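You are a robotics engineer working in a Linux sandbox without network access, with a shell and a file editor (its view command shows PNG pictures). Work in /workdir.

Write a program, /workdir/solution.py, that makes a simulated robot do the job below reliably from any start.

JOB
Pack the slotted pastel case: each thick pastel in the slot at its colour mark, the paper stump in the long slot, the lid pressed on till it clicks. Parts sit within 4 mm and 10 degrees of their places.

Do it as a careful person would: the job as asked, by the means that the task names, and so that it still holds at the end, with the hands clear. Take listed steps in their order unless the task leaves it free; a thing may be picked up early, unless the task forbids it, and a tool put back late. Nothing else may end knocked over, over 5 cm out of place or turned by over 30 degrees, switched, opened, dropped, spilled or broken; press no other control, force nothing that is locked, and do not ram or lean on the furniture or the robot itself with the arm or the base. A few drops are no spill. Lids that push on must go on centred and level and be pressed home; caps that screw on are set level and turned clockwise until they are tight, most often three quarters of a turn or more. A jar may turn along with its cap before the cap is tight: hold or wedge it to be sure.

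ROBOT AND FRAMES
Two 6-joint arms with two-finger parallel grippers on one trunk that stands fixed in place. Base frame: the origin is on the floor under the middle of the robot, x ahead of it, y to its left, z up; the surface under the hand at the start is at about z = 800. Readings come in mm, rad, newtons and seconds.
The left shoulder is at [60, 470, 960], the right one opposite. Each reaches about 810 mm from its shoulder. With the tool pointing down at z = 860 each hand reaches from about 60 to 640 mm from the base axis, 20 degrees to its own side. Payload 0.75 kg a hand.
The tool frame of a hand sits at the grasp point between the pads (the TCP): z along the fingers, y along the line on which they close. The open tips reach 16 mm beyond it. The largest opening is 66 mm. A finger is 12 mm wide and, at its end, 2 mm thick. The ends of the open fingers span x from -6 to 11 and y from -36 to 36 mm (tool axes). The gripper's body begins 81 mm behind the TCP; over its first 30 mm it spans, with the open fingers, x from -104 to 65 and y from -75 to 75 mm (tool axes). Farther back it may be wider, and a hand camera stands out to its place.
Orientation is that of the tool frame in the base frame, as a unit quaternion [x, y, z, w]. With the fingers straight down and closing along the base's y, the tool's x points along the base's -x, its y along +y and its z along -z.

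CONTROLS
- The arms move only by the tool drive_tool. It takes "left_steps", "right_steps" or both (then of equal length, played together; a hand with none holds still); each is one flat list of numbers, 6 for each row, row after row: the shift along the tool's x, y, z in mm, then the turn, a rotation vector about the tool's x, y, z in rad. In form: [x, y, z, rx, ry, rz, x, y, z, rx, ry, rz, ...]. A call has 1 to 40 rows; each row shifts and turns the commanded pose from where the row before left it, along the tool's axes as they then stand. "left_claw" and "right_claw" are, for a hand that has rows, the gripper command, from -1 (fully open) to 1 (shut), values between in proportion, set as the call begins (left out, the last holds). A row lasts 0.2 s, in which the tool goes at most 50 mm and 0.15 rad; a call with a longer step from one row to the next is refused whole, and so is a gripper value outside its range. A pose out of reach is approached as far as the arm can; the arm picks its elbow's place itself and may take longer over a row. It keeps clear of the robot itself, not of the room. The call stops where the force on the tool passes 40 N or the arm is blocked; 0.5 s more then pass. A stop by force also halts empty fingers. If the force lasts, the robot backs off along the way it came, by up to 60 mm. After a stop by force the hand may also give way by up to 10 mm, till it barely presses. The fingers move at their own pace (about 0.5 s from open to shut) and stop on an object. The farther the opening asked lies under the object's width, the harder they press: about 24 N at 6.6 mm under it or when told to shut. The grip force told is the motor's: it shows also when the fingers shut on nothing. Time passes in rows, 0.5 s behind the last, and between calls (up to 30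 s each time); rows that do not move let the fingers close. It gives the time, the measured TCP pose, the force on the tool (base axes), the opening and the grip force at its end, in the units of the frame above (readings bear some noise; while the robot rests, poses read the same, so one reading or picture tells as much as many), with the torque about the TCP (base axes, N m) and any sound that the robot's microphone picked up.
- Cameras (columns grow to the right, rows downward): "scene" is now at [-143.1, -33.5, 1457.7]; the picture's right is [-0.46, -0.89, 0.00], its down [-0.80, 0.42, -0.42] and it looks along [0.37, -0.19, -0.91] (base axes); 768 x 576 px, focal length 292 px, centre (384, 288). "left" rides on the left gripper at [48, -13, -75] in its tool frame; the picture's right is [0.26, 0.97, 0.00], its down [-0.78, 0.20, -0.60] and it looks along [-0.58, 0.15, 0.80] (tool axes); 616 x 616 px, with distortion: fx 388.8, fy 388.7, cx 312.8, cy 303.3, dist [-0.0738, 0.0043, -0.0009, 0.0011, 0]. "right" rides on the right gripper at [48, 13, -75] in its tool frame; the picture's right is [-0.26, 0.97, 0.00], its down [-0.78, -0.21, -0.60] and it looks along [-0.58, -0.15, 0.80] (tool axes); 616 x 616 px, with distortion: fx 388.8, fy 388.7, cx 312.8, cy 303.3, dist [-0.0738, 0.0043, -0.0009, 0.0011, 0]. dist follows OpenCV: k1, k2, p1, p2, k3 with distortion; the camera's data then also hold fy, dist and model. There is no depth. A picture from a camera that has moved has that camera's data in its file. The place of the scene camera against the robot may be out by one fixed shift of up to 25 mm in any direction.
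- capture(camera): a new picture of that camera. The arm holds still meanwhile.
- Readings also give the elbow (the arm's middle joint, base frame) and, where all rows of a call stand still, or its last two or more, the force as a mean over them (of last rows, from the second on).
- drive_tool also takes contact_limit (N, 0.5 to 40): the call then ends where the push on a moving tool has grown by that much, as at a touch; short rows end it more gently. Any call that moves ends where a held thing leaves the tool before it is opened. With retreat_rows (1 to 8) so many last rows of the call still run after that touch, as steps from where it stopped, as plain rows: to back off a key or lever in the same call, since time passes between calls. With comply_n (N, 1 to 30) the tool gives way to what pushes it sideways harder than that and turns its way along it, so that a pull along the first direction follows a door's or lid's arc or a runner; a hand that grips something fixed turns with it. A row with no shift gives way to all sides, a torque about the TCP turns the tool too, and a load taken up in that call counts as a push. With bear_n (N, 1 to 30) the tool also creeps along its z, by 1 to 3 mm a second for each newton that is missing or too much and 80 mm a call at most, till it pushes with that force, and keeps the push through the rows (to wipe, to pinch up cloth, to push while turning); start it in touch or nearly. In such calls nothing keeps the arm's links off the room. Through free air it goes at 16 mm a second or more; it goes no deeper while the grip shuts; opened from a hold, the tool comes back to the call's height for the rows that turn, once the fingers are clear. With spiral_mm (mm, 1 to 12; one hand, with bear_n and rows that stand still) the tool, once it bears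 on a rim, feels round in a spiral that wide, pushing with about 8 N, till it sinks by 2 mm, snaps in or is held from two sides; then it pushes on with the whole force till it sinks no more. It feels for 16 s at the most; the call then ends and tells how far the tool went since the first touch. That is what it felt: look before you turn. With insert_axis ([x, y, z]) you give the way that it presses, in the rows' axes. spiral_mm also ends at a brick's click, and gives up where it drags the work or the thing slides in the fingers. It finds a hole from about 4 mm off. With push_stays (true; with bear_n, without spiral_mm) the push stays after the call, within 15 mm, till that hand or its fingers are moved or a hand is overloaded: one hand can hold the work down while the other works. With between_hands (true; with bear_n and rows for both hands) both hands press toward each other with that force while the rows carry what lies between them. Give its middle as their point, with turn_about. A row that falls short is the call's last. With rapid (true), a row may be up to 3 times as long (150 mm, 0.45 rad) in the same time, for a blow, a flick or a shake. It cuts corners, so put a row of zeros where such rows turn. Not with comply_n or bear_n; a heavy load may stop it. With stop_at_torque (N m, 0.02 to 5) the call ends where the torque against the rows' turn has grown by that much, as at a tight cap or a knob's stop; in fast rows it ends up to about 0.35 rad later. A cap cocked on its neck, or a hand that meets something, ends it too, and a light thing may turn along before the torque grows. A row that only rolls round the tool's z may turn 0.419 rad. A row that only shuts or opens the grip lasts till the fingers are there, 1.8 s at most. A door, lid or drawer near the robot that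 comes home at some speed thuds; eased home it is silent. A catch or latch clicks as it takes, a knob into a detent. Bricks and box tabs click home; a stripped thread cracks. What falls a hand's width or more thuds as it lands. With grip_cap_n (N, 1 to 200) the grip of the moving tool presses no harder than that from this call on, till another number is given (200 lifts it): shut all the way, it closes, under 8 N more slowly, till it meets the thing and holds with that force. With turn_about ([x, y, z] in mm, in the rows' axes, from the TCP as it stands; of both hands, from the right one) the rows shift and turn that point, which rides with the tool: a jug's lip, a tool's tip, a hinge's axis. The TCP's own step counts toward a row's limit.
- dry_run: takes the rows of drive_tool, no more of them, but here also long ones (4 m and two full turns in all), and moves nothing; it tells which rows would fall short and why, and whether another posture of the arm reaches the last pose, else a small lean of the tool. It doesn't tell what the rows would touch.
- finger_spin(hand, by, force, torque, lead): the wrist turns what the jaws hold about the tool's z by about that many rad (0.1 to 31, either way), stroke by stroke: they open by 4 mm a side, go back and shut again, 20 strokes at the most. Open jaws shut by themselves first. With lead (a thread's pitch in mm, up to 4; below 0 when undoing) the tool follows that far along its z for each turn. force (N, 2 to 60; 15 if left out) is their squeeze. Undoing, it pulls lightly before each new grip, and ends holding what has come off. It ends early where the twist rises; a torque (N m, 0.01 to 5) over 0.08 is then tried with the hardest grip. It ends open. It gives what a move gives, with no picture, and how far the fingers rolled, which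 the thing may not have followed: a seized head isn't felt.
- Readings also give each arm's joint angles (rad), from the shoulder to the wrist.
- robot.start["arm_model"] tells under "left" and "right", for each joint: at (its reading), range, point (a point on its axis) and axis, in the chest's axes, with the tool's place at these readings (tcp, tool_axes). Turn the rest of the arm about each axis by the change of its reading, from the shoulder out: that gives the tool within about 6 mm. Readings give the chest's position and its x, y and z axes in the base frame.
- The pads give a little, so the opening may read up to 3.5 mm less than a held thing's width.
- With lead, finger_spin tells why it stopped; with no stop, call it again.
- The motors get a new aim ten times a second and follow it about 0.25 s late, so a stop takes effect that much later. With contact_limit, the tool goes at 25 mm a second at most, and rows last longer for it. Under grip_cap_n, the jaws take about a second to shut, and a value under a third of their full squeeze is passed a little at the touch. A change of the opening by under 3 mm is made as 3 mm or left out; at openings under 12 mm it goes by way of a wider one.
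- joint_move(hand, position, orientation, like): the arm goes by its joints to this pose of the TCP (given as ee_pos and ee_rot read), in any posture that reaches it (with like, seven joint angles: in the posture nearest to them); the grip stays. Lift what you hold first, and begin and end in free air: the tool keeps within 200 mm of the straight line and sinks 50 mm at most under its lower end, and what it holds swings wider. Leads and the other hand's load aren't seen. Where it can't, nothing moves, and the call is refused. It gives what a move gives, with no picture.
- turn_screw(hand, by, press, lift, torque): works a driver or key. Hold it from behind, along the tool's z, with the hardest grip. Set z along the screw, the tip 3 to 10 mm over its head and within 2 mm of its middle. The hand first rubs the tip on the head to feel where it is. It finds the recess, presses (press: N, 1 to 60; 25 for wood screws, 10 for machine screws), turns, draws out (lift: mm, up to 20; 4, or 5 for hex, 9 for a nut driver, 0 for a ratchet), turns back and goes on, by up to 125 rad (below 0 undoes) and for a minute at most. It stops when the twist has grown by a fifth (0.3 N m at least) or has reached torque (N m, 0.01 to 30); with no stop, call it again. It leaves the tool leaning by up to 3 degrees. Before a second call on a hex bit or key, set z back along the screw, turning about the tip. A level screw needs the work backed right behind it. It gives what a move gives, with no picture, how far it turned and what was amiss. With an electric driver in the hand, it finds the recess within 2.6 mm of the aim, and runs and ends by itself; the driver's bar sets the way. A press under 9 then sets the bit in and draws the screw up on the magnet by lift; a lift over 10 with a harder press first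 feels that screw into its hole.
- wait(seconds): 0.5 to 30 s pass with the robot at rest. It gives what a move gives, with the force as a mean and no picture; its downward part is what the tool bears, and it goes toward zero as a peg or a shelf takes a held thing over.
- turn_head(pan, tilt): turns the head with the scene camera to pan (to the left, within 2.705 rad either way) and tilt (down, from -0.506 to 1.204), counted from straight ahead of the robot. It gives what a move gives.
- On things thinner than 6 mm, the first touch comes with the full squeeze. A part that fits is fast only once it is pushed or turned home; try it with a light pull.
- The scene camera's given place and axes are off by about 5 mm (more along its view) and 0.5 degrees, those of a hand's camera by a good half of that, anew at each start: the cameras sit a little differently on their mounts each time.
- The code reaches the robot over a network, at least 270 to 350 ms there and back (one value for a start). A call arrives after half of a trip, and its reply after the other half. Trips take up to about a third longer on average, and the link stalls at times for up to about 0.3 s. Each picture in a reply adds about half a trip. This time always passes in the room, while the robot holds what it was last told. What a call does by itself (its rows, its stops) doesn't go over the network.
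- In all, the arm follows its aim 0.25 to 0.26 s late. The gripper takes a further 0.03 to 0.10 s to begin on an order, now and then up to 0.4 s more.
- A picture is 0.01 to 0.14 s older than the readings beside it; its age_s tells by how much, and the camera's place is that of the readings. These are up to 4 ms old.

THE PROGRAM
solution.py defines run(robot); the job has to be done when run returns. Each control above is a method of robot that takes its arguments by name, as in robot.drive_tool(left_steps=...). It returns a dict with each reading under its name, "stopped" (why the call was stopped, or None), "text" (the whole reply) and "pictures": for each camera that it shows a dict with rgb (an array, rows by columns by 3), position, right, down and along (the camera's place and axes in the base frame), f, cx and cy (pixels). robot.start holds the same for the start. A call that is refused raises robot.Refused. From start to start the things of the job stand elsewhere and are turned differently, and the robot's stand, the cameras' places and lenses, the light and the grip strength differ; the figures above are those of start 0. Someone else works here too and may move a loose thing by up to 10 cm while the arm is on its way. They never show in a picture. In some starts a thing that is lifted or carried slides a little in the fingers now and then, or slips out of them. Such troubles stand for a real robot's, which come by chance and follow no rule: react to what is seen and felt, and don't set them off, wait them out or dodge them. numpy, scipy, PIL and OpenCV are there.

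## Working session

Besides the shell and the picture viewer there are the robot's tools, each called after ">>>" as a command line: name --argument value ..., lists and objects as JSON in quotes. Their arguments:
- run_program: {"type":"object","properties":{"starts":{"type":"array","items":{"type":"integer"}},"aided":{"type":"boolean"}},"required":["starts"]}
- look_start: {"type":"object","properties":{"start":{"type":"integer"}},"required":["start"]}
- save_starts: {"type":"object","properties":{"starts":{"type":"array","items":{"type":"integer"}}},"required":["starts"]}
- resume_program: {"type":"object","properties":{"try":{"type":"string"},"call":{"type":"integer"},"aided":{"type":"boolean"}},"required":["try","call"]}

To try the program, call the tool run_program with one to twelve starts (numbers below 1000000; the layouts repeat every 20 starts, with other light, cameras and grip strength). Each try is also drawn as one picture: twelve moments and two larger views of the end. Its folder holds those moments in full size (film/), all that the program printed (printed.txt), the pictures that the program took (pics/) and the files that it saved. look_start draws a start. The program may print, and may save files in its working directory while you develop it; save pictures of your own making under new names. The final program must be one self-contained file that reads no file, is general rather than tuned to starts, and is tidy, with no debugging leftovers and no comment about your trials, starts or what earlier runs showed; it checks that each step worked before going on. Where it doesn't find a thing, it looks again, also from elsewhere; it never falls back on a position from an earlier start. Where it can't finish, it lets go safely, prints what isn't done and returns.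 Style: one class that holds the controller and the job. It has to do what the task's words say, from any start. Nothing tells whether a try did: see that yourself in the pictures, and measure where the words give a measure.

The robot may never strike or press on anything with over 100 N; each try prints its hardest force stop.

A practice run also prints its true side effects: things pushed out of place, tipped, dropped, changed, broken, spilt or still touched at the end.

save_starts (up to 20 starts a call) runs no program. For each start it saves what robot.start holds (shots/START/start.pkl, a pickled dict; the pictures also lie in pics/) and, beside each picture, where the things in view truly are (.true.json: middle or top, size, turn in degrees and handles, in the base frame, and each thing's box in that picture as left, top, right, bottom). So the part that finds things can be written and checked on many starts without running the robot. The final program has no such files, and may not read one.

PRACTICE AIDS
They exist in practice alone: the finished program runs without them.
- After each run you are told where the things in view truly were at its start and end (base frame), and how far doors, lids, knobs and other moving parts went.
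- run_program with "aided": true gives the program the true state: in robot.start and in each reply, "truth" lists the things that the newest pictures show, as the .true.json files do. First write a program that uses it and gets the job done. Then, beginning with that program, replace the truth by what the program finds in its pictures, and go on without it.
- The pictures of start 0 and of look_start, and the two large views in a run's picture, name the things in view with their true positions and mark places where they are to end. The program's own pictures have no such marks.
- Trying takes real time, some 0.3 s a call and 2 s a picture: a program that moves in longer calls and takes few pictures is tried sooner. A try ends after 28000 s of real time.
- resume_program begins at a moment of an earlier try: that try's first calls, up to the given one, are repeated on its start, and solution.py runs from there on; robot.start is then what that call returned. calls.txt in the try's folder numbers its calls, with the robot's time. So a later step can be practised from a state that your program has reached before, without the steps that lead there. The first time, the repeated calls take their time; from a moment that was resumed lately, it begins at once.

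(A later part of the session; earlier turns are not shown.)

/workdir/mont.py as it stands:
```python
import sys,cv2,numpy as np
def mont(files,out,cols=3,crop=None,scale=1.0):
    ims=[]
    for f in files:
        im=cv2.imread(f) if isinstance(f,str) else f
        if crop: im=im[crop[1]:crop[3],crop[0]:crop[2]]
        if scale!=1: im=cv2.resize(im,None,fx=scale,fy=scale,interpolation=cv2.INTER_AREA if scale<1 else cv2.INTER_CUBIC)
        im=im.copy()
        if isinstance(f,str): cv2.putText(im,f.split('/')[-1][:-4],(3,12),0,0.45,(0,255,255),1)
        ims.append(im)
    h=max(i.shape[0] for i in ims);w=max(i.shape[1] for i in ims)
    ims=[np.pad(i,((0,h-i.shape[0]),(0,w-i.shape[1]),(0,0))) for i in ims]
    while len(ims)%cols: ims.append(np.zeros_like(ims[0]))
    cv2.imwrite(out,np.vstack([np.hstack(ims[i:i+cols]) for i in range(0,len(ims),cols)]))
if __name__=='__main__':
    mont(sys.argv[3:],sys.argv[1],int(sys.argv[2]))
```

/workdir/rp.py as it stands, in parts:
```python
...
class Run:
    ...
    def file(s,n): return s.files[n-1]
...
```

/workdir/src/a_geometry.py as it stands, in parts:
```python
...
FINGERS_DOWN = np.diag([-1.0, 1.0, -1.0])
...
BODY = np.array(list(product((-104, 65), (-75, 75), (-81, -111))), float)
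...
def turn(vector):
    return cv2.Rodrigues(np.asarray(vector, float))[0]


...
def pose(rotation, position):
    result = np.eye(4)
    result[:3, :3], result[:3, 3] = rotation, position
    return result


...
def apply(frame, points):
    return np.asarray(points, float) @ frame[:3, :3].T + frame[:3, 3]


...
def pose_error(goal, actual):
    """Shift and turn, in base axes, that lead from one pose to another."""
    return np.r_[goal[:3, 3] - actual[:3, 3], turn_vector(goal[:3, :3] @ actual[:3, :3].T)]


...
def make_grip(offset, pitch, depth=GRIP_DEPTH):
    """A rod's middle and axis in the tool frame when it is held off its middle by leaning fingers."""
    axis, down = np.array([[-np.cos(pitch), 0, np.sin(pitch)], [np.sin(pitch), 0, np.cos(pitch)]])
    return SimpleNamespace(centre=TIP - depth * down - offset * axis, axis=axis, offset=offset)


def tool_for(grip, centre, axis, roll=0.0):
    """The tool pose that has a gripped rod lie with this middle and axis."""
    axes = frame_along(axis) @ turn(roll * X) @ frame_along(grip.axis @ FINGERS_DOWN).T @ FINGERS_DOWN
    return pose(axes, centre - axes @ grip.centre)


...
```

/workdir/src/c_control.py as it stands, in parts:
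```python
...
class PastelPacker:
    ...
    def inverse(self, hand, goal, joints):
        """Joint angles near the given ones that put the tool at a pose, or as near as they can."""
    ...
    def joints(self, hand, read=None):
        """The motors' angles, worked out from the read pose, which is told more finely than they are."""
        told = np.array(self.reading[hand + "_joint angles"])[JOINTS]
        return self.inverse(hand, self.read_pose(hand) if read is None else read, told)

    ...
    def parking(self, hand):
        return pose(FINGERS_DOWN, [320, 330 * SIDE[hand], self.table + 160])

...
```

```bash
cd /workdir && cat src/d_rods.py src/y_dev.py src/z_aided.py rp.py
```

```text
    # ------------------------------------------------------------ planning grips

    def slot(self, name):
        """The middle and axis of a rod that lies in its slot."""
        case, place = self.frame("case"), [LONG_SLOT_X, 0.0, SEAT_Z]
        for row, marks in MARKS.items():
            if name in marks:
                place = [SLOT_X[marks.index(name)], row * SLOT_Y, SEAT_Z]
        return apply(case, place), case[:3, 1]

    def heights(self, points, but=None, margin=1.2):
        """How high the known things, save one rod, stand under some points."""
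        def within(local, half, middle=0.0):
            return (abs(local[:, 0] - middle) < half[0] + margin) & (abs(local[:, 1]) < half[1] + margin)

        board, case, lid = (apply(invert(self.frame(name)), points) for name in ("board", "case", "lid"))
        inner = within(case, np.subtract(CASE_INNER, 2 * margin))
        levels = [RIB_Z * within(board, BOARD_HALF), SHOULDER_Z * within(case, CASE_HALF),
                  LIP_Z * (within(case, np.subtract(CASE_HALF, 3)) & ~inner),
                  LABEL_Z * within(case, (np.ptp(LABEL_X) / 2, LABEL_HALF), np.mean(LABEL_X)),
                  LID_Z * within(lid, CASE_HALF), HANDLE_Z * within(lid, HANDLE_HALF)]
        for rod in self.rods:
            if rod is not but:
                local = (points - rod.centre) @ frame_along(unit(rod.axis * [1, 1, 0]))
                bulge = np.sqrt(np.maximum((RADIUS + margin) ** 2 - local[:, 1] ** 2, 0))
                levels.append((rod.centre[2] - self.table + local[:, 0] * rod.axis[2] + bulge) * within(local, (rod.half, RADIUS)))
        return self.table + np.max(levels, 0)

    def clearance(self, tool, opening, but):
        """How far the fingers stay above everything while they close from an opening on a rod."""
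        points = apply(tool, np.vstack([finger_points(side, width, (0, 3, 6, 10, 15, 22, 32))
                                        for side in (-1, 1) for width in (opening, 2 * RADIUS)]))
        return (points[:, 2] - self.heights(points, but)).min()

    def stance(self, hand, rod, grip, centre, axis, openings, most_lift):
        """The best way to have a gripped rod at a place: the tool's pose, raised clear of what lies about."""
        best = None
        for sign, roll in product((1, -1), (0, -0.13, 0.13, -0.26, 0.26, -0.39, 0.39)):
            tool = tool_for(grip, centre, sign * axis, roll)
            yaw, body = heading(sign * axis), apply(tool, BODY)
            stretch = max(self.stretch(hand, tool), self.stretch(hand, shifted(tool, 30 * Z)))
            if abs(yaw) > 1.9 or stretch > MAX_STRETCH or body[:, 2].min() < self.table + 40:
                continue
            strain = ((roll / 0.2) ** 2 + (yaw / 1.6) ** 4 + (max(stretch - 560, 0) / 25) ** 2
                      + (max(body[:, 0].max() - self.far_limit, 0) / 10) ** 2)
            for opening in openings:
                if best and strain + (openings[0] - opening) / 3 > best.cost:
                    break
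                lift = max(0.0, 0.6 - self.clearance(tool, opening, rod))
                cost = strain + (openings[0] - opening) / 3 + lift / 2 + 8 * max(lift - most_lift, 0)
                if best is None or cost < best.cost:
                    best = SimpleNamespace(cost=cost, tool=shifted(tool, lift * Z), opening=opening, lift=lift)
        return best

    def picking(self, hand, rod, grip):
        return self.stance(hand, rod, grip, rod.centre, rod.axis, (30, 26, 22), GRIP_DEPTH - 1.5)

    def placing(self, hand, rod, grip):
        centre, axis = self.slot(rod.name)
        return self.stance(hand, rod, grip, centre + Z, axis, (23,), 6.0)

    def plan(self, rod):
        """Which hand takes a rod and which lays it down, and with what grips."""
        offset = PASS_OFFSET if rod.half == PASTEL_HALF else 1.5 * PASS_OFFSET
        picks, places = [], []
        for hand, shift, pitch in product(HANDS, (0, -offset, offset), np.radians((0, -15, 10, 20, 28, 35, 41))):
            strain, grip = (pitch / 0.4) ** 2 * (1 if pitch > 0 else 4), make_grip(shift, pitch)
            for options, way in ((picks, self.picking(hand, rod, grip)),
                                 (places, self.placing(hand, rod, make_grip(shift, pitch, GRIP_DEPTH - 2)))):
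                if way:
                    options.append(SimpleNamespace(hand=hand, grip=grip, shift=shift, pitch=pitch, cost=way.cost + strain))

        def cost(pick, place):
            if pick.hand == place.hand:
                same = (pick.shift, pick.pitch) == (place.shift, place.pitch)
                return pick.cost + place.cost + abs(pick.shift) / 10 if same else np.inf
            apart = pick.shift * place.shift < 0 and (pick.pitch - place.pitch) * pick.shift <= 0
            return pick.cost + place.cost + 2.5 if apart else np.inf

        best = min(product(picks, places), key=lambda pair: cost(*pair), default=None)
        if best is None or cost(*best) == np.inf:
            raise RuntimeError(f"the {rod.name} pastel or its slot is out of reach")
        return best

    # ------------------------------------------------------------ handling the rods

    def holding(self, hand):
        return 10 < self.opening(hand) < 21

    def note_grip(self, hand, rod):
        """Remember how a rod sits in the shut fingers, which have centred it."""
        local = invert(self.tool(hand))
        axis = local[:3, :3] @ rod.axis
        self.arms[hand].grip = SimpleNamespace(centre=apply(local, rod.centre) * [1, 0, 1],
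                                               axis=unit(axis * [1, 0, 1]) * -np.sign(axis[0]))

    def close_on(self, hand, rod, tool):
        self.move(hand, tool, speed=10)
        self.settle(hand, tool)
        self.set_fingers(hand, 0, grip_cap_n=GRIP_FORCE)
        if not self.holding(hand):
            raise Setback(f"the {hand} hand missed the {rod.name} rod")
        self.note_grip(hand, rod)

    def let_go(self, hand, opening):
        self.set_fingers(hand, opening)
        self.arms[hand].grip = None
        self.move(hand, backed(self.tool(hand), HOVER + 5), speed=12)

    def carry(self, hand, rod, goal):
        self.travel(hand, goal, height=CARRY_HEIGHT, speed=22)
        self.follow(hand, rod)

    def follow(self, hand, rod):
        """Check that a hand still has its rod, and note where that is now."""
        tool, grip = self.tool(hand), self.arms[hand].grip
        rod.centre, rod.axis = apply(tool, grip.centre), tool[:3, :3] @ grip.axis
        if not self.holding(hand):
            raise Setback(f"the {rod.name} rod slipped out of the {hand} hand")

    def pick(self, hand, rod, grip):
        self.park(OTHER[hand])
        for _ in range(4):
            way = self.picking(hand, rod, grip)
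            self.travel(hand, backed(way.tool, HOVER), height=CARRY_HEIGHT, opening=way.opening + 6)
            if self.aim_at(hand, rod) < 6:
                break
        way = self.picking(hand, rod, grip)
        self.move(hand, backed(way.tool, 22), opening=way.opening, speed=12)
        self.close_on(hand, rod, way.tool)
        self.move(hand, shifted(way.tool, HOVER * Z), speed=12)
        self.follow(hand, rod)
        self.measure_grip(hand, rod)

    def pass_over(self, giver, rod, grip):
        """Hand a rod to the other hand, low over the table, each hand leaning to its own side."""
        taker = OTHER[giver]
        spot = np.array([self.frame("case")[0, 3] - 20, 0, self.table + PASS_HEIGHT])
        self.carry(giver, rod, tool_for(self.arms[giver].grip, spot, X, -SIDE[giver] * PASS_ROLL))

        def goal():
            return tool_for(grip, rod.centre, rod.axis * np.sign(rod.axis[0]), -SIDE[taker] * PASS_ROLL)

        self.travel(taker, backed(goal(), HOVER + 10), opening=36)
        self.aim_at(taker, rod)
        self.move(taker, backed(goal(), 25), opening=30, speed=12)
        self.close_on(taker, rod, goal())
        self.let_go(giver, 30)
        self.park(giver)

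    def place(self, hand, rod):
        self.park(OTHER[hand])
        for _ in range(4):
            hover = shifted(self.placing(hand, rod, self.arms[hand].grip).tool, 25 * Z)
            self.carry(hand, rod, hover)
            self.measure_grip(hand, rod, "case")
            way = self.placing(hand, rod, self.arms[hand].grip)
            if np.linalg.norm((way.tool - hover)[:2, 3]) < 8:
                break
        self.move(hand, shifted(way.tool, 12 * Z), speed=10)
        self.settle(hand, shifted(way.tool, 12 * Z), within=1.2)
        self.move(hand, way.tool, speed=6)
        self.settle(hand, way.tool)
        self.follow(hand, rod)
        self.let_go(hand, way.opening)
        rod.centre, rod.axis = self.slot(rod.name)
        self.check_seat(hand, rod)

    def transfer(self, rod):
        pick, place = self.plan(rod)
        self.pick(pick.hand, rod, pick.grip)
        if place.hand != pick.hand:
            self.pass_over(pick.hand, rod, place.grip)
        self.place(place.hand, rod)

# ======== development only
import pickle, time, traceback
np.set_printoptions(suppress=True, linewidth=200, precision=1)
class Dev(PastelPacker):
    def __init__(s, robot):
        s.log=[]; s.tag=None; s.settles=[]; s.npic=0; s.ncall=0; s.truth={}; s.t0=time.process_time()
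        cap=robot.capture; drv=robot.drive_tool
        class R:
            start=robot.start; Refused=robot.Refused
            def capture(_, camera):
                r=cap(camera=camera); s.npic+=1; s.note_truth(r); return r
            def drive_tool(_, **k):
                r=drv(**k); s.note_truth(r); s.ncall+=1
                extra={a:b for a,b in r.items() if not a.startswith(('left','right','chest','head')) and a not in('text','clock','stopped','truth','pictures')}
                if r['stopped'] or extra: print('   !!',r['clock'],r['stopped'],extra)
                return r
            def __getattr__(_, n): return getattr(robot,n)
        s.note_truth(robot.start)
        super().__init__(R())
    def note_truth(s,r):
        for t in r.get('truth',[]): s.truth[t['name']]=t
    def tr(s,n): return [t for k,t in s.truth.items() if {'case':'slotted','lid':'lid'}.get(n,n) in k][0]
    def look(s,hand,*names):
        v=super().look(hand,*names); v.n=s.npic
        s.log.append(dict(n=s.npic,hand=hand,camera=v.camera,tool=v.tool,joints=v.joints,opening=v.opening,state=s.state.copy(),spread=s.spread.copy(),truth=dict(s.truth),clock=s.reading['clock'],names=names,fits=list(v.fits),grips={h:s.arms[h].grip and dict(vars(s.arms[h].grip)) for h in HANDS},rods=[{k:v for k,v in vars(r).items() if k!='views'} for r in s.rods],tag=s.tag,tools={h:s.tool(h) for h in HANDS}))
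        if set(names[:1])-set(v.fits): print(f'(pic{s.npic} no {names[0]})',end=' ')
        return v
    def accept(s,view,name,fit):
        old=s.state[STATE[name]].copy(); super().accept(view,name,fit)
        if fit.afresh and s.far_limit<1e9: print('  afresh',name,view.hand,'pic',s.npic,(s.state[STATE[name]]-old)*[1,1,57.3],fit.count,fit.shown,round(fit.share,2))
    def settle(s,hand,goal,**k):
        c=s.ncall; e0=pose_error(goal,s.tool(hand))[:3]; d=super().settle(hand,goal,**k); s.settles.append((hand,s.ncall-c,e0,pose_error(goal,s.tool(hand))[:3],k)); return d
    def save(s): pickle.dump((s.log,{k:v for k,v in s.robot.start.items() if k!='pictures'},s.settles),open('log.pkl','wb')); print('cpu',round(time.process_time()-s.t0),'pics',s.npic)
VERBOSE=False
class Setback(Exception): pass
def true_rod(p,name,ref):
    t=p.tr('thick '+name if name!=STUMP else 'thick paper'); b=p.tr(ref)
    est=p.frame(ref); yaw=np.radians(b['yaw'])
    if np.cos(yaw-p.state[STATE[ref]][2])<0: yaw+=np.pi
    M=est@invert(pose(turn(yaw*Z),[*b['centre'][:2],800])); a=np.radians(t['yaw'])
    return apply(M,t['centre']),M[:3,:3]@[np.cos(a),np.sin(a),0]
class Aided(Dev):
    def aim_at(s,hand,rod):
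        s.tag=('aim',rod.name)
        if s.arms[OTHER[hand]].grip: s.look(hand,'case'); return 0
        s.look(hand,'board'); c,a=true_rod(s,rod.name,'board'); d=np.linalg.norm(c-rod.centre); rod.centre,rod.axis=c,a
        if d>4: print('   moved',d)
        return d
    def measure_grip(s,hand,rod,*names):
        s.tag=('grip',rod.name); s.look(hand,*names)
    def check_seat(s,hand,rod):
        s.tag=('seat',rod.name); s.look(hand,'case'); c,a=true_rod(s,rod.name,'case'); t=s.tr('thick '+rod.name if rod.name!=STUMP else 'thick paper')
        print(apply(invert(s.frame('case')),c)-apply(invert(s.frame('case')),rod.centre))
def run(robot):
    p=Aided(robot)
    try:
        p.prepare()
        p.tag=('survey',)
        for dx,dy in((-75,-110),(25,-110),(110,-110),(110,70),(25,70),(-75,70)):
            p.travel('left',p.viewpoint('left',p.frame('board')[:3,3]+[dx,dy,10],250,-.1,ahead=-.35),opening=66); p.look('left','board','case')
        for n in MARKS[1]+MARKS[-1]+(STUMP,):
            c,a=true_rod(p,n,'board'); p.rods.append(SimpleNamespace(name=n,centre=c,axis=a,half=STUMP_HALF if n==STUMP else PASTEL_HALF))
        for rod in [p.rods[i] for i in ORDER]:
            a,b=p.plan(rod); print(rod.name,*[f'{w.hand[0]}{w.shift:+.0f}/{np.degrees(w.pitch):.0f}:{w.cost:.0f}' for w in(a,b)],end=' ')
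            p.transfer(rod)
        p.park('left'); p.tag=('inspect',)
        for dx,dy in((-20,-70),(50,-70),(50,70),(-20,70)):
            p.travel('right',p.viewpoint('right',p.frame('case')[:3,3]+[dx,dy,10],200,-.1,ahead=-.35),opening=66); p.look('right','case')
    except Exception: traceback.print_exc(file=__import__('sys').stdout)
    p.save()
ORDER=range(13)
import pickle,json,glob,os,sys,cv2,numpy as np
import solution as S
from solution import *
from mont import mont
def loadpic(f):
    d=json.load(open(f[:-4]+'.json')); d=d.get('camera',d) if isinstance(d.get('camera'),dict) else d
    d['rgb']=cv2.imread(f)[...,::-1].copy(); return d
class Run:
    def __init__(s,name):
        s.dir=name if os.path.isdir(name) else sorted(glob.glob(f'runs/{name}*'))[-1]
        s.log,st=pickle.load(open(s.dir+'/log.pkl','rb'))[:2]
        st['pictures']={c:loadpic(f) for c in('left','right','scene') for f in glob.glob(f'{s.dir}/pics/000_{c}.png')}
        s.files=[f for f in sorted(glob.glob(s.dir+'/pics/*.png'),key=lambda f:int(os.path.basename(f).split('_')[0])) if not os.path.basename(f).startswith('000')]
        s.p=PastelPacker(SimpleNamespace(start=st)); s.e={e['n']:e for e in s.log}
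    def file(s,n): return s.files[n-1]
    def view(s,n,before=False):
        e=s.e[n]; p=s.p
        src=e
        if before:
            i=s.log.index(e) if False else [k for k,x in enumerate(s.log) if x is e][0]
            src=s.log[i-1] if i else None
        if src: p.state,p.spread=src['state'].copy(),src['spread'].copy()
        v=make_view(loadpic(s.file(n)),None,e['hand']); v.joints=e['joints']; v.opening=e['opening']; v.fits={}; v.n=n
        p.hide_hand(v); p.place_camera(v)
        if not before: v.camera,v.tool=e['camera'],e['tool']
        return v
def canvas(v,k=1):
    im=v.picture['rgb'][...,::-1].copy()
    return cv2.resize(im,None,fx=k,fy=k,interpolation=cv2.INTER_CUBIC) if k!=1 else im
def dots(im,px,col=(0,255,0),k=1):
    for q in px: cv2.circle(im,tuple(np.round((np.clip(q,-999,9999)+.5)*k-.5).astype(int).tolist()),1,col,-1)
def draw_model(im,v,frame,edges,col=(0,255,0),k=1):
    cam=invert(frame)@v.camera
    dots(im,project(v.picture,apply(invert(cam),edges(cam[:3,3]).points)),col,k)
```

```bash
cd /workdir && cat mont.py zoom.py t2.py; python3 -c "
from rp import *
for n in ['006_start8','007_start25','007_start32','007_start36']:
    r=Run(n); print(n,[(e['n'],e['hand'][0],e['tag'][0][:2] if e['tag'] else '-',e['tag'][1][:3] if e['tag'] and len(e['tag'])>1 else '') for e in r.log if e['tag']][:60].__repr__().replace(\"'\",'').replace(', ',' '))
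"
```

```text
import sys,cv2,numpy as np
def mont(files,out,cols=3,crop=None,scale=1.0):
    ims=[]
    for f in files:
        im=cv2.imread(f) if isinstance(f,str) else f
        if crop: im=im[crop[1]:crop[3],crop[0]:crop[2]]
        if scale!=1: im=cv2.resize(im,None,fx=scale,fy=scale,interpolation=cv2.INTER_AREA if scale<1 else cv2.INTER_CUBIC)
        im=im.copy()
        if isinstance(f,str): cv2.putText(im,f.split('/')[-1][:-4],(3,12),0,0.45,(0,255,255),1)
        ims.append(im)
    h=max(i.shape[0] for i in ims);w=max(i.shape[1] for i in ims)
    ims=[np.pad(i,((0,h-i.shape[0]),(0,w-i.shape[1]),(0,0))) for i in ims]
    while len(ims)%cols: ims.append(np.zeros_like(ims[0]))
    cv2.imwrite(out,np.vstack([np.hstack(ims[i:i+cols]) for i in range(0,len(ims),cols)]))
if __name__=='__main__':
    mont(sys.argv[3:],sys.argv[1],int(sys.argv[2]))
import sys,cv2,numpy as np
def zoom(f,x0,y0,x1,y1,k,step=10,gain=1.0):
    im=cv2.imread(f) if isinstance(f,str) else f
    z=cv2.resize(im[y0:y1,x0:x1],None,fx=k,fy=k,interpolation=cv2.INTER_CUBIC)
    if gain!=1: z=np.clip(255*(z/255.)**(1/gain),0,255).astype(np.uint8)
    for x in range(-(-x0//step)*step,x1,step):
        X=int((x-x0+.5)*k); cv2.line(z,(X,0),(X,6),(0,255,255)); 
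        if x%(2*step)==0: cv2.putText(z,str(x),(X-10,17),0,.35,(0,255,255))
    for y in range(-(-y0//step)*step,y1,step):
        Y=int((y-y0+.5)*k); cv2.line(z,(0,Y),(6,Y),(0,255,255)); 
        if y%(2*step)==0: cv2.putText(z,str(y),(8,Y+3),0,.35,(0,255,255))
    return z
from rp import *
ims=[]
for name,ns in(('007_start25',(27,32,44,46)),('007_start32',(54,)),('007_start36',(28,37,38))):
  r=Run(name)
  for n in ns:
    v=r.view(n); p=r.p; im=canvas(v); e=r.e[n]
    im=np.where(v.clear[...,None]>0,im,im//2+np.uint8([60,0,0])); im=np.ascontiguousarray(im)
    draw_model(im,v,p.frame('case'),case_edges); draw_model(im,v,p.frame('board'),board_edges,(0,0,255))
    f=p.fit_thing(v,e['names'][0]) if e['names'] else None
    cv2.putText(im,f"{n} {e['tag']} {f and (f.count,f.shown,round(f.share,2),round(f.surprise))}",(3,14),0,.5,(0,255,255)); ims.append(im)
    print(name,n,e['joints'].round(2))
mont(ims,'/tmp/m.png',4,scale=0.8)
006_start8 [(19 l ai whi) (20 l gr whi) (21 l gr whi) (22 l se whi) (23 l ai bro) (24 l gr bro) (25 r ai bro) (26 r gr bro) (27 r se bro) (28 l ai blu) (29 l gr blu) (30 r ai blu) (31 r gr blu) (32 r se blu) (33 l ai stu) (34 l gr stu) (35 r ai stu) (36 r gr stu) (37 r se stu)]
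007_start25 [(19 l su ) (20 l su ) (21 l su ) (22 l su ) (23 l su ) (24 l su ) (25 l ai whi) (26 l gr whi) (27 r ai whi) (28 r gr whi) (29 r se whi) (30 l ai gre) (31 l gr gre) (32 r ai gre) (33 r gr gre) (34 r se gre) (35 l ai tea) (36 l gr tea) (37 r ai tea) (38 r gr tea) (39 r se tea) (40 r ai blu) (41 r gr blu) (42 r gr blu) (43 r se blu) (44 l ai pur) (45 l gr pur) (46 r ai pur)]
007_start32 [(18 l su ) (19 l su ) (20 l su ) (21 l su ) (22 l su ) (23 l su ) (24 l ai whi) (25 l gr whi) (26 r ai whi) (27 r gr whi) (28 r se whi) (29 l ai gre) (30 l gr gre) (31 r ai gre) (32 r gr gre) (33 r se gre) (34 l ai tea) (35 l gr tea) (36 r ai tea) (37 r gr tea) (38 r se tea) (39 l ai blu) (40 l gr blu) (41 r ai blu) (42 r gr blu) (43 r se blu) (44 l ai pur) (45 l gr pur) (46 r ai pur) (47 r gr pur) (48 r se pur) (49 l ai bla) (50 l gr bla) (51 r ai bla) (52 r gr bla) (53 r se bla) (54 l ai cre)]
007_start36 [(22 l su ) (23 l su ) (24 l su ) (25 l su ) (26 l su ) (27 l su ) (28 l ai whi) (29 l gr whi) (30 l gr whi) (31 l se whi) (32 l ai gre) (33 l gr gre) (34 l gr gre) (35 l se gre) (36 l ai tea) (37 l gr tea) (38 r ai tea)]
```

```bash
cd /workdir && python3 -c "
from rp import *
r=Run('007_start32')
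mont([r.file(n) for n in range(18,24)],'/tmp/m.png',3)
mont([r.file(n) for n in (49,50,51,52,53,54)],'/tmp/m2.png',3)
"
```

```text
(no output)
```

View /tmp/m.png

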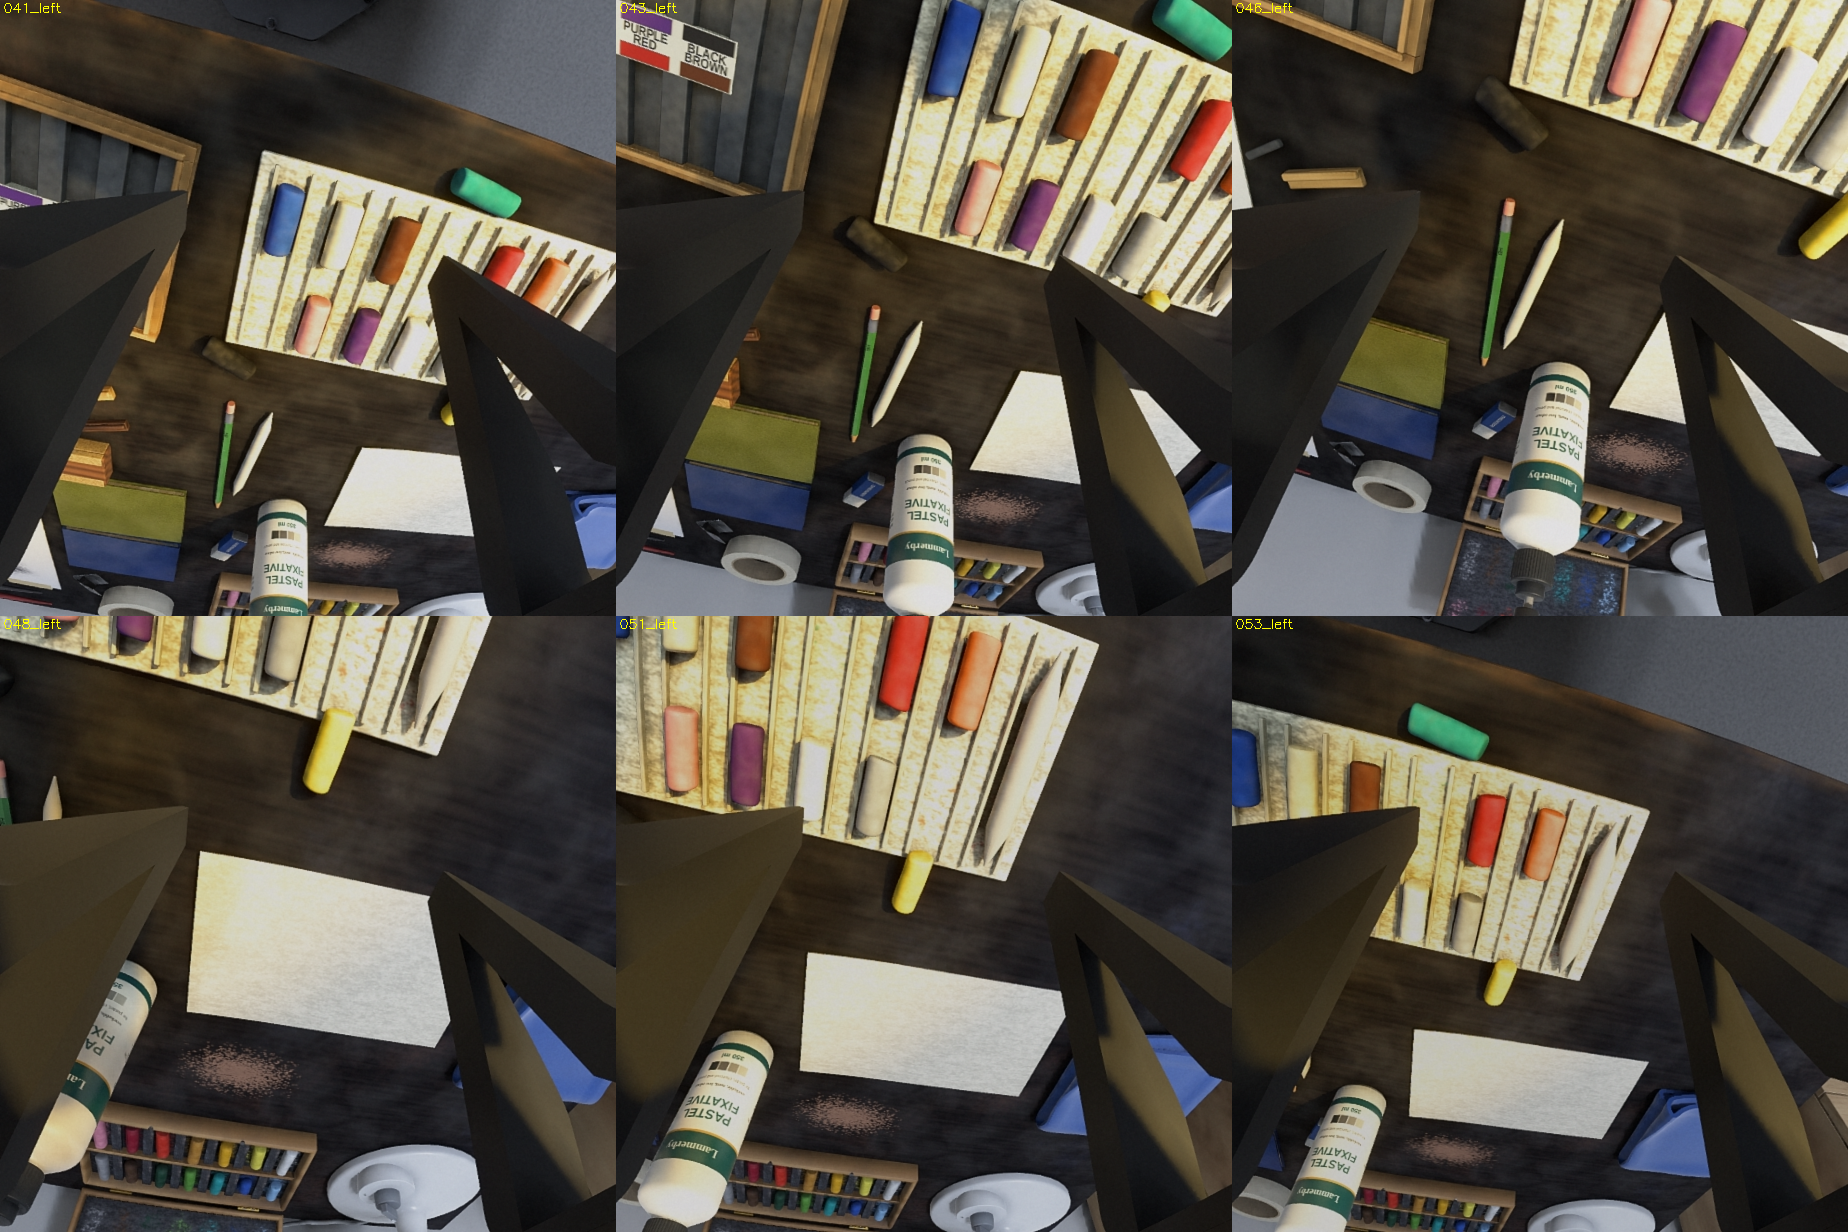

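View /tmp/m2.png

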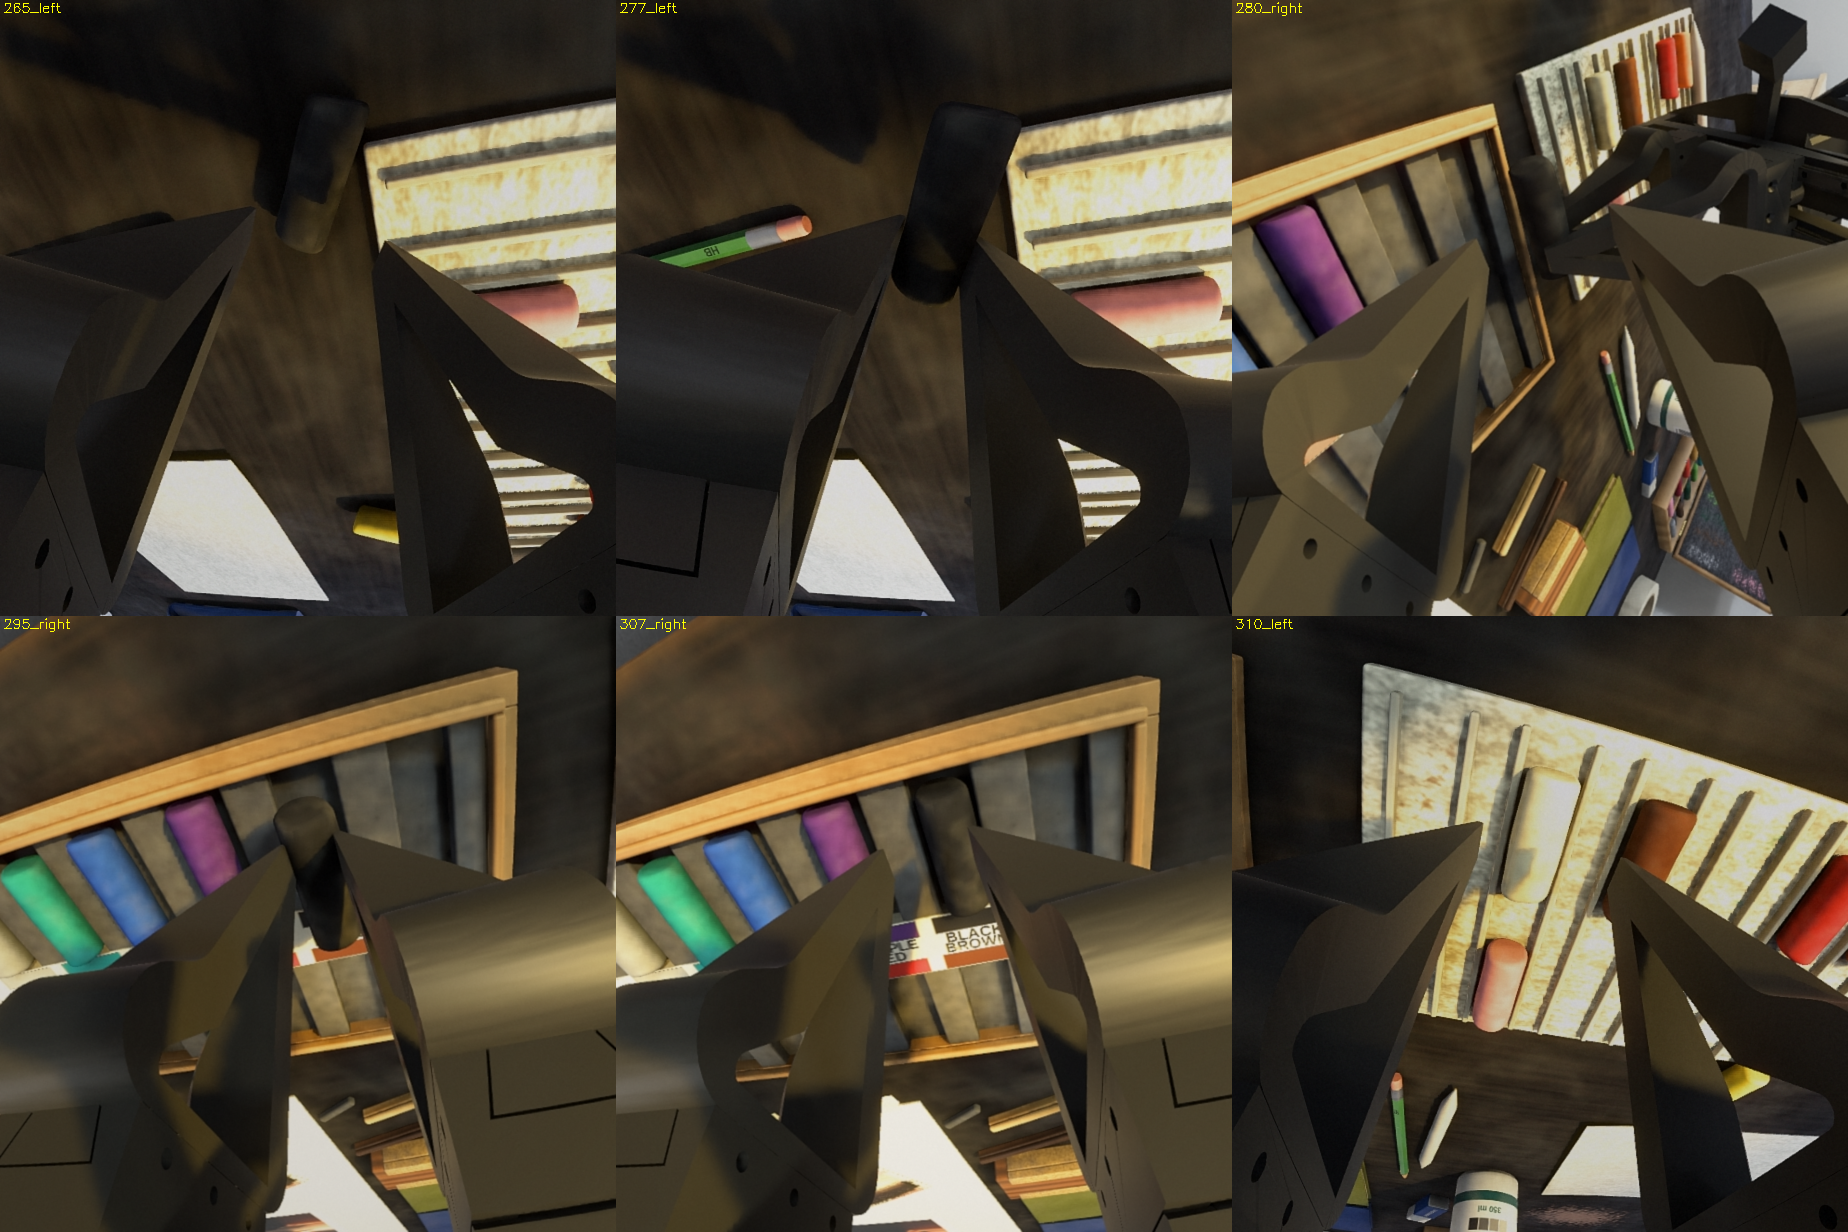

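```bash
cd /workdir && cat > t5.py <<'E'
from rp import *
np.set_printoptions(precision=2,suppress=True,linewidth=200)
r=Run('007_start36'); p=r.p
j0=p.joints('right')
print(j0, p.arms['right'].wrist)
for x in (330,400,470):
  for roll in (.96,.7,1.2):
    for yaw in (0,.35,-.35):
      out=[]
      for pitch in np.radians((-15,0,10,20,28,35,41)):
        t=tool_for(make_grip(-11.5,pitch),np.array([x,0,862.]),turn(yaw*Z)@X,roll)
        j=j0
        for k in np.linspace(0,1,8):
            e=pose_error(t,p.parking('right')); j=p.inverse('right',pose(turn(k*e[3:])@FINGERS_DOWN,p.parking('right')[:3,3]+k*e[:3]),j)
        out.append(f'{j[4]:5.2f}/{j[3]:5.2f}/{apply(t,BODY)[:,2].min()-800:3.0f}')
      print(x,roll,yaw,*out)
E
python3 t5.py
```

```text
[0.97 0.6  0.85 0.   1.71 0.96] [  -0.16    0.07 -199.83]
330 0.96 0  0.88/ 1.34/ 36  0.58/ 1.66/ 54  0.41/ 2.09/ 47  0.35/ 2.81/ 38 -0.41/ 0.23/ 31  0.52/-2.56/ 23  0.62/-2.36/ 17
330 0.96 0.35  1.22/ 1.09/ 36  0.90/ 1.28/ 54  0.71/ 1.51/ 47  0.56/ 1.87/ 38  0.50/ 2.29/ 31  0.50/ 2.71/ 23  0.56/ 3.03/ 17
330 0.96 -0.35  0.56/ 1.76/ 36  0.30/ 2.46/ 54 -0.28/ 0.25/ 47  0.42/-2.24/ 38  0.58/-1.97/ 31  0.72/-1.82/ 23  0.84/-1.72/ 17
330 0.7 0  0.89/ 0.92/ 61  0.53/ 0.91/ 85  0.28/ 0.85/ 75  0.07/-0.11/ 64  0.19/-1.64/ 54  0.36/-1.76/ 44  0.50/-1.77/ 35
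330 0.7 0.35  1.22/ 0.80/ 61  0.85/ 0.87/ 85  0.60/ 0.96/ 75  0.35/ 1.17/ 64  0.18/ 1.69/ 54  0.16/ 2.91/ 44 -0.27/ 0.34/ 35
330 0.7 -0.35  0.56/ 1.01/ 61  0.24/ 0.59/ 85  0.19/-0.54/ 75  0.37/-1.14/ 64  0.54/-1.27/ 54  0.70/-1.32/ 44  0.83/-1.33/ 35
330 1.2 0  1.02/ 1.66/ 15  0.82/ 2.06/ 26  0.75/ 2.43/ 21  0.73/ 2.84/ 16  0.76/ 3.17/ 11  0.81/ 3.44/  7 -0.86/ 0.51/  2
330 1.2 0.35  1.31/ 1.32/ 15  1.06/ 1.56/ 26  0.93/ 1.81/ 21  0.85/ 2.12/ 16  0.82/ 2.42/ 11  0.83/ 2.69/  7  0.85/ 2.92/  2
330 1.2 -0.35  0.80/ 2.20/ 15  0.69/ 2.78/ 26  0.68/ 3.22/ 21 -0.74/ 0.49/ 16  0.81/-2.37/ 11  0.90/-2.15/  7  0.98/-2.00/  2
400 0.96 0  1.00/ 1.20/ 36  0.67/ 1.43/ 54  0.47/ 1.73/ 47  0.33/ 2.33/ 38  0.33/ 3.00/ 31 -0.41/ 0.32/ 23  0.51/-2.55/ 17
400 0.96 0.35  1.38/ 1.01/ 36  1.02/ 1.15/ 54  0.81/ 1.32/ 47  0.63/ 1.61/ 38  0.52/ 1.96/ 31  0.48/ 2.35/ 23  0.50/ 2.71/ 17
400 0.96 -0.35  0.64/ 1.51/ 36  0.33/ 1.96/ 54  0.21/ 2.85/ 47 -0.30/ 0.70/ 38  0.46/-2.09/ 31  0.60/-1.92/ 23  0.73/-1.81/ 17
400 0.7 0  1.04/ 0.84/ 61  0.67/ 0.83/ 85  0.42/ 0.79/ 75  0.17/ 0.57/ 64  0.09/-1.10/ 54  0.24/-1.74/ 44  0.38/-1.83/ 35
400 0.7 0.35  1.40/ 0.75/ 61  1.00/ 0.79/ 85  0.74/ 0.87/ 75  0.48/ 1.01/ 64  0.29/ 1.28/ 54  0.17/ 1.98/ 44  0.19/ 2.94/ 35
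400 0.7 -0.35  0.70/ 0.90/ 61  0.37/ 0.64/ 85  0.23/-0.02/ 75  0.30/-0.90/ 64  0.45/-1.20/ 54  0.60/-1.31/ 44  0.73/-1.36/ 35
400 1.2 0  1.08/ 1.51/ 15  0.84/ 1.84/ 26  0.73/ 2.17/ 21  0.67/ 2.57/ 16  0.68/ 2.92/ 11  0.71/ 3.22/  7  0.76/ 3.45/  2
400 1.2 0.35  1.43/ 1.24/ 15  1.14/ 1.43/ 26  0.98/ 1.63/ 21  0.86/ 1.90/ 16  0.80/ 2.18/ 11  0.78/ 2.44/  7  0.78/ 2.68/  2
400 1.2 -0.35  0.80/ 1.96/ 15  0.64/ 2.50/ 26  0.60/ 2.95/ 21  0.64/ 3.41/ 16 -0.71/ 0.59/ 11  0.79/-2.31/  7  0.87/-2.14/  2
470 0.96 0  1.14/ 1.09/ 36  0.77/ 1.24/ 54  0.55/ 1.44/ 47  0.35/ 1.85/ 38  0.27/ 2.50/ 31  0.30/ 3.15/ 23 -0.39/ 0.39/ 17
470 0.96 0.35  1.66/ 0.98/ 36  1.17/ 1.04/ 54  0.93/ 1.17/ 47  0.71/ 1.38/ 38  0.57/ 1.65/ 31  0.48/ 1.99/ 23  0.45/ 2.35/ 17
470 0.96 -0.35  0.74/ 1.30/ 36  0.39/ 1.54/ 54  0.18/ 2.06/ 47 -0.17/ 0.47/ 38  0.33/-2.15/ 31  0.48/-1.96/ 23  0.61/-1.86/ 17
470 0.7 0  1.24/ 0.77/ 61  0.83/ 0.74/ 85  0.57/ 0.71/ 75  0.31/ 0.60/ 64  0.13/ 0.12/ 54  0.13/-1.34/ 44  0.26/-1.75/ 35
470 0.7 0.35  1.82/ 0.76/ 61  1.19/ 0.73/ 85  0.90/ 0.78/ 75  0.62/ 0.88/ 64  0.42/ 1.04/ 54  0.25/ 1.37/ 44  0.16/ 2.09/ 35
470 0.7 -0.35  0.85/ 0.80/ 61  0.52/ 0.60/ 85  0.34/ 0.22/ 75  0.30/-0.52/ 64  0.39/-1.00/ 54  0.52/-1.21/ 44  0.64/-1.31/ 35
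470 1.2 0  1.17/ 1.38/ 15  0.88/ 1.64/ 26  0.73/ 1.92/ 21  0.63/ 2.30/ 16  0.60/ 2.67/ 11  0.61/ 2.99/  7  0.65/ 3.25/  2
470 1.2 0.35  1.62/ 1.20/ 15  1.24/ 1.31/ 26  1.05/ 1.47/ 21  0.89/ 1.70/ 16  0.79/ 1.95/ 11  0.74/ 2.20/  7  0.72/ 2.44/  2
470 1.2 -0.35  0.83/ 1.74/ 15  0.61/ 2.21/ 26  0.52/ 2.67/ 21  0.53/ 3.20/ 16 -0.58/ 0.43/ 11 -0.67/ 0.70/  7  0.75/-2.25/  2
```

```bash
cd /workdir && tail -5 runs/007_start32/calls.txt | cut -c1-400; tail -12 runs/007_start32/printed.txt | cut -c1-200; ls runs/007_start32
```

```text
268 489.2 s drive_tool
269 489.6 s capture
270 491.4 s drive_tool
271 493.3 s drive_tool
272 495.0 s drive_tool
    p.transfer(rod)
    ~~~~~~~~~~^^^^^
  File "solution.py", line 881, in transfer
    self.pick(pick.hand, rod, pick.grip)
    ~~~~~~~~~^^^^^^^^^^^^^^^^^^^^^^^^^^^
  File "solution.py", line 840, in pick
    self.close_on(hand, rod, way.tool)
    ~~~~~~~~~~~~~^^^^^^^^^^^^^^^^^^^^^
  File "solution.py", line 812, in close_on
    raise Setback(f"the {hand} hand missed the {rod.name} rod")
<run_path>.Setback: the left hand missed the cream rod
cpu 13 pics 54
calls.txt
film
film.png
log.pkl
pics
printed.txt
solution.py
```

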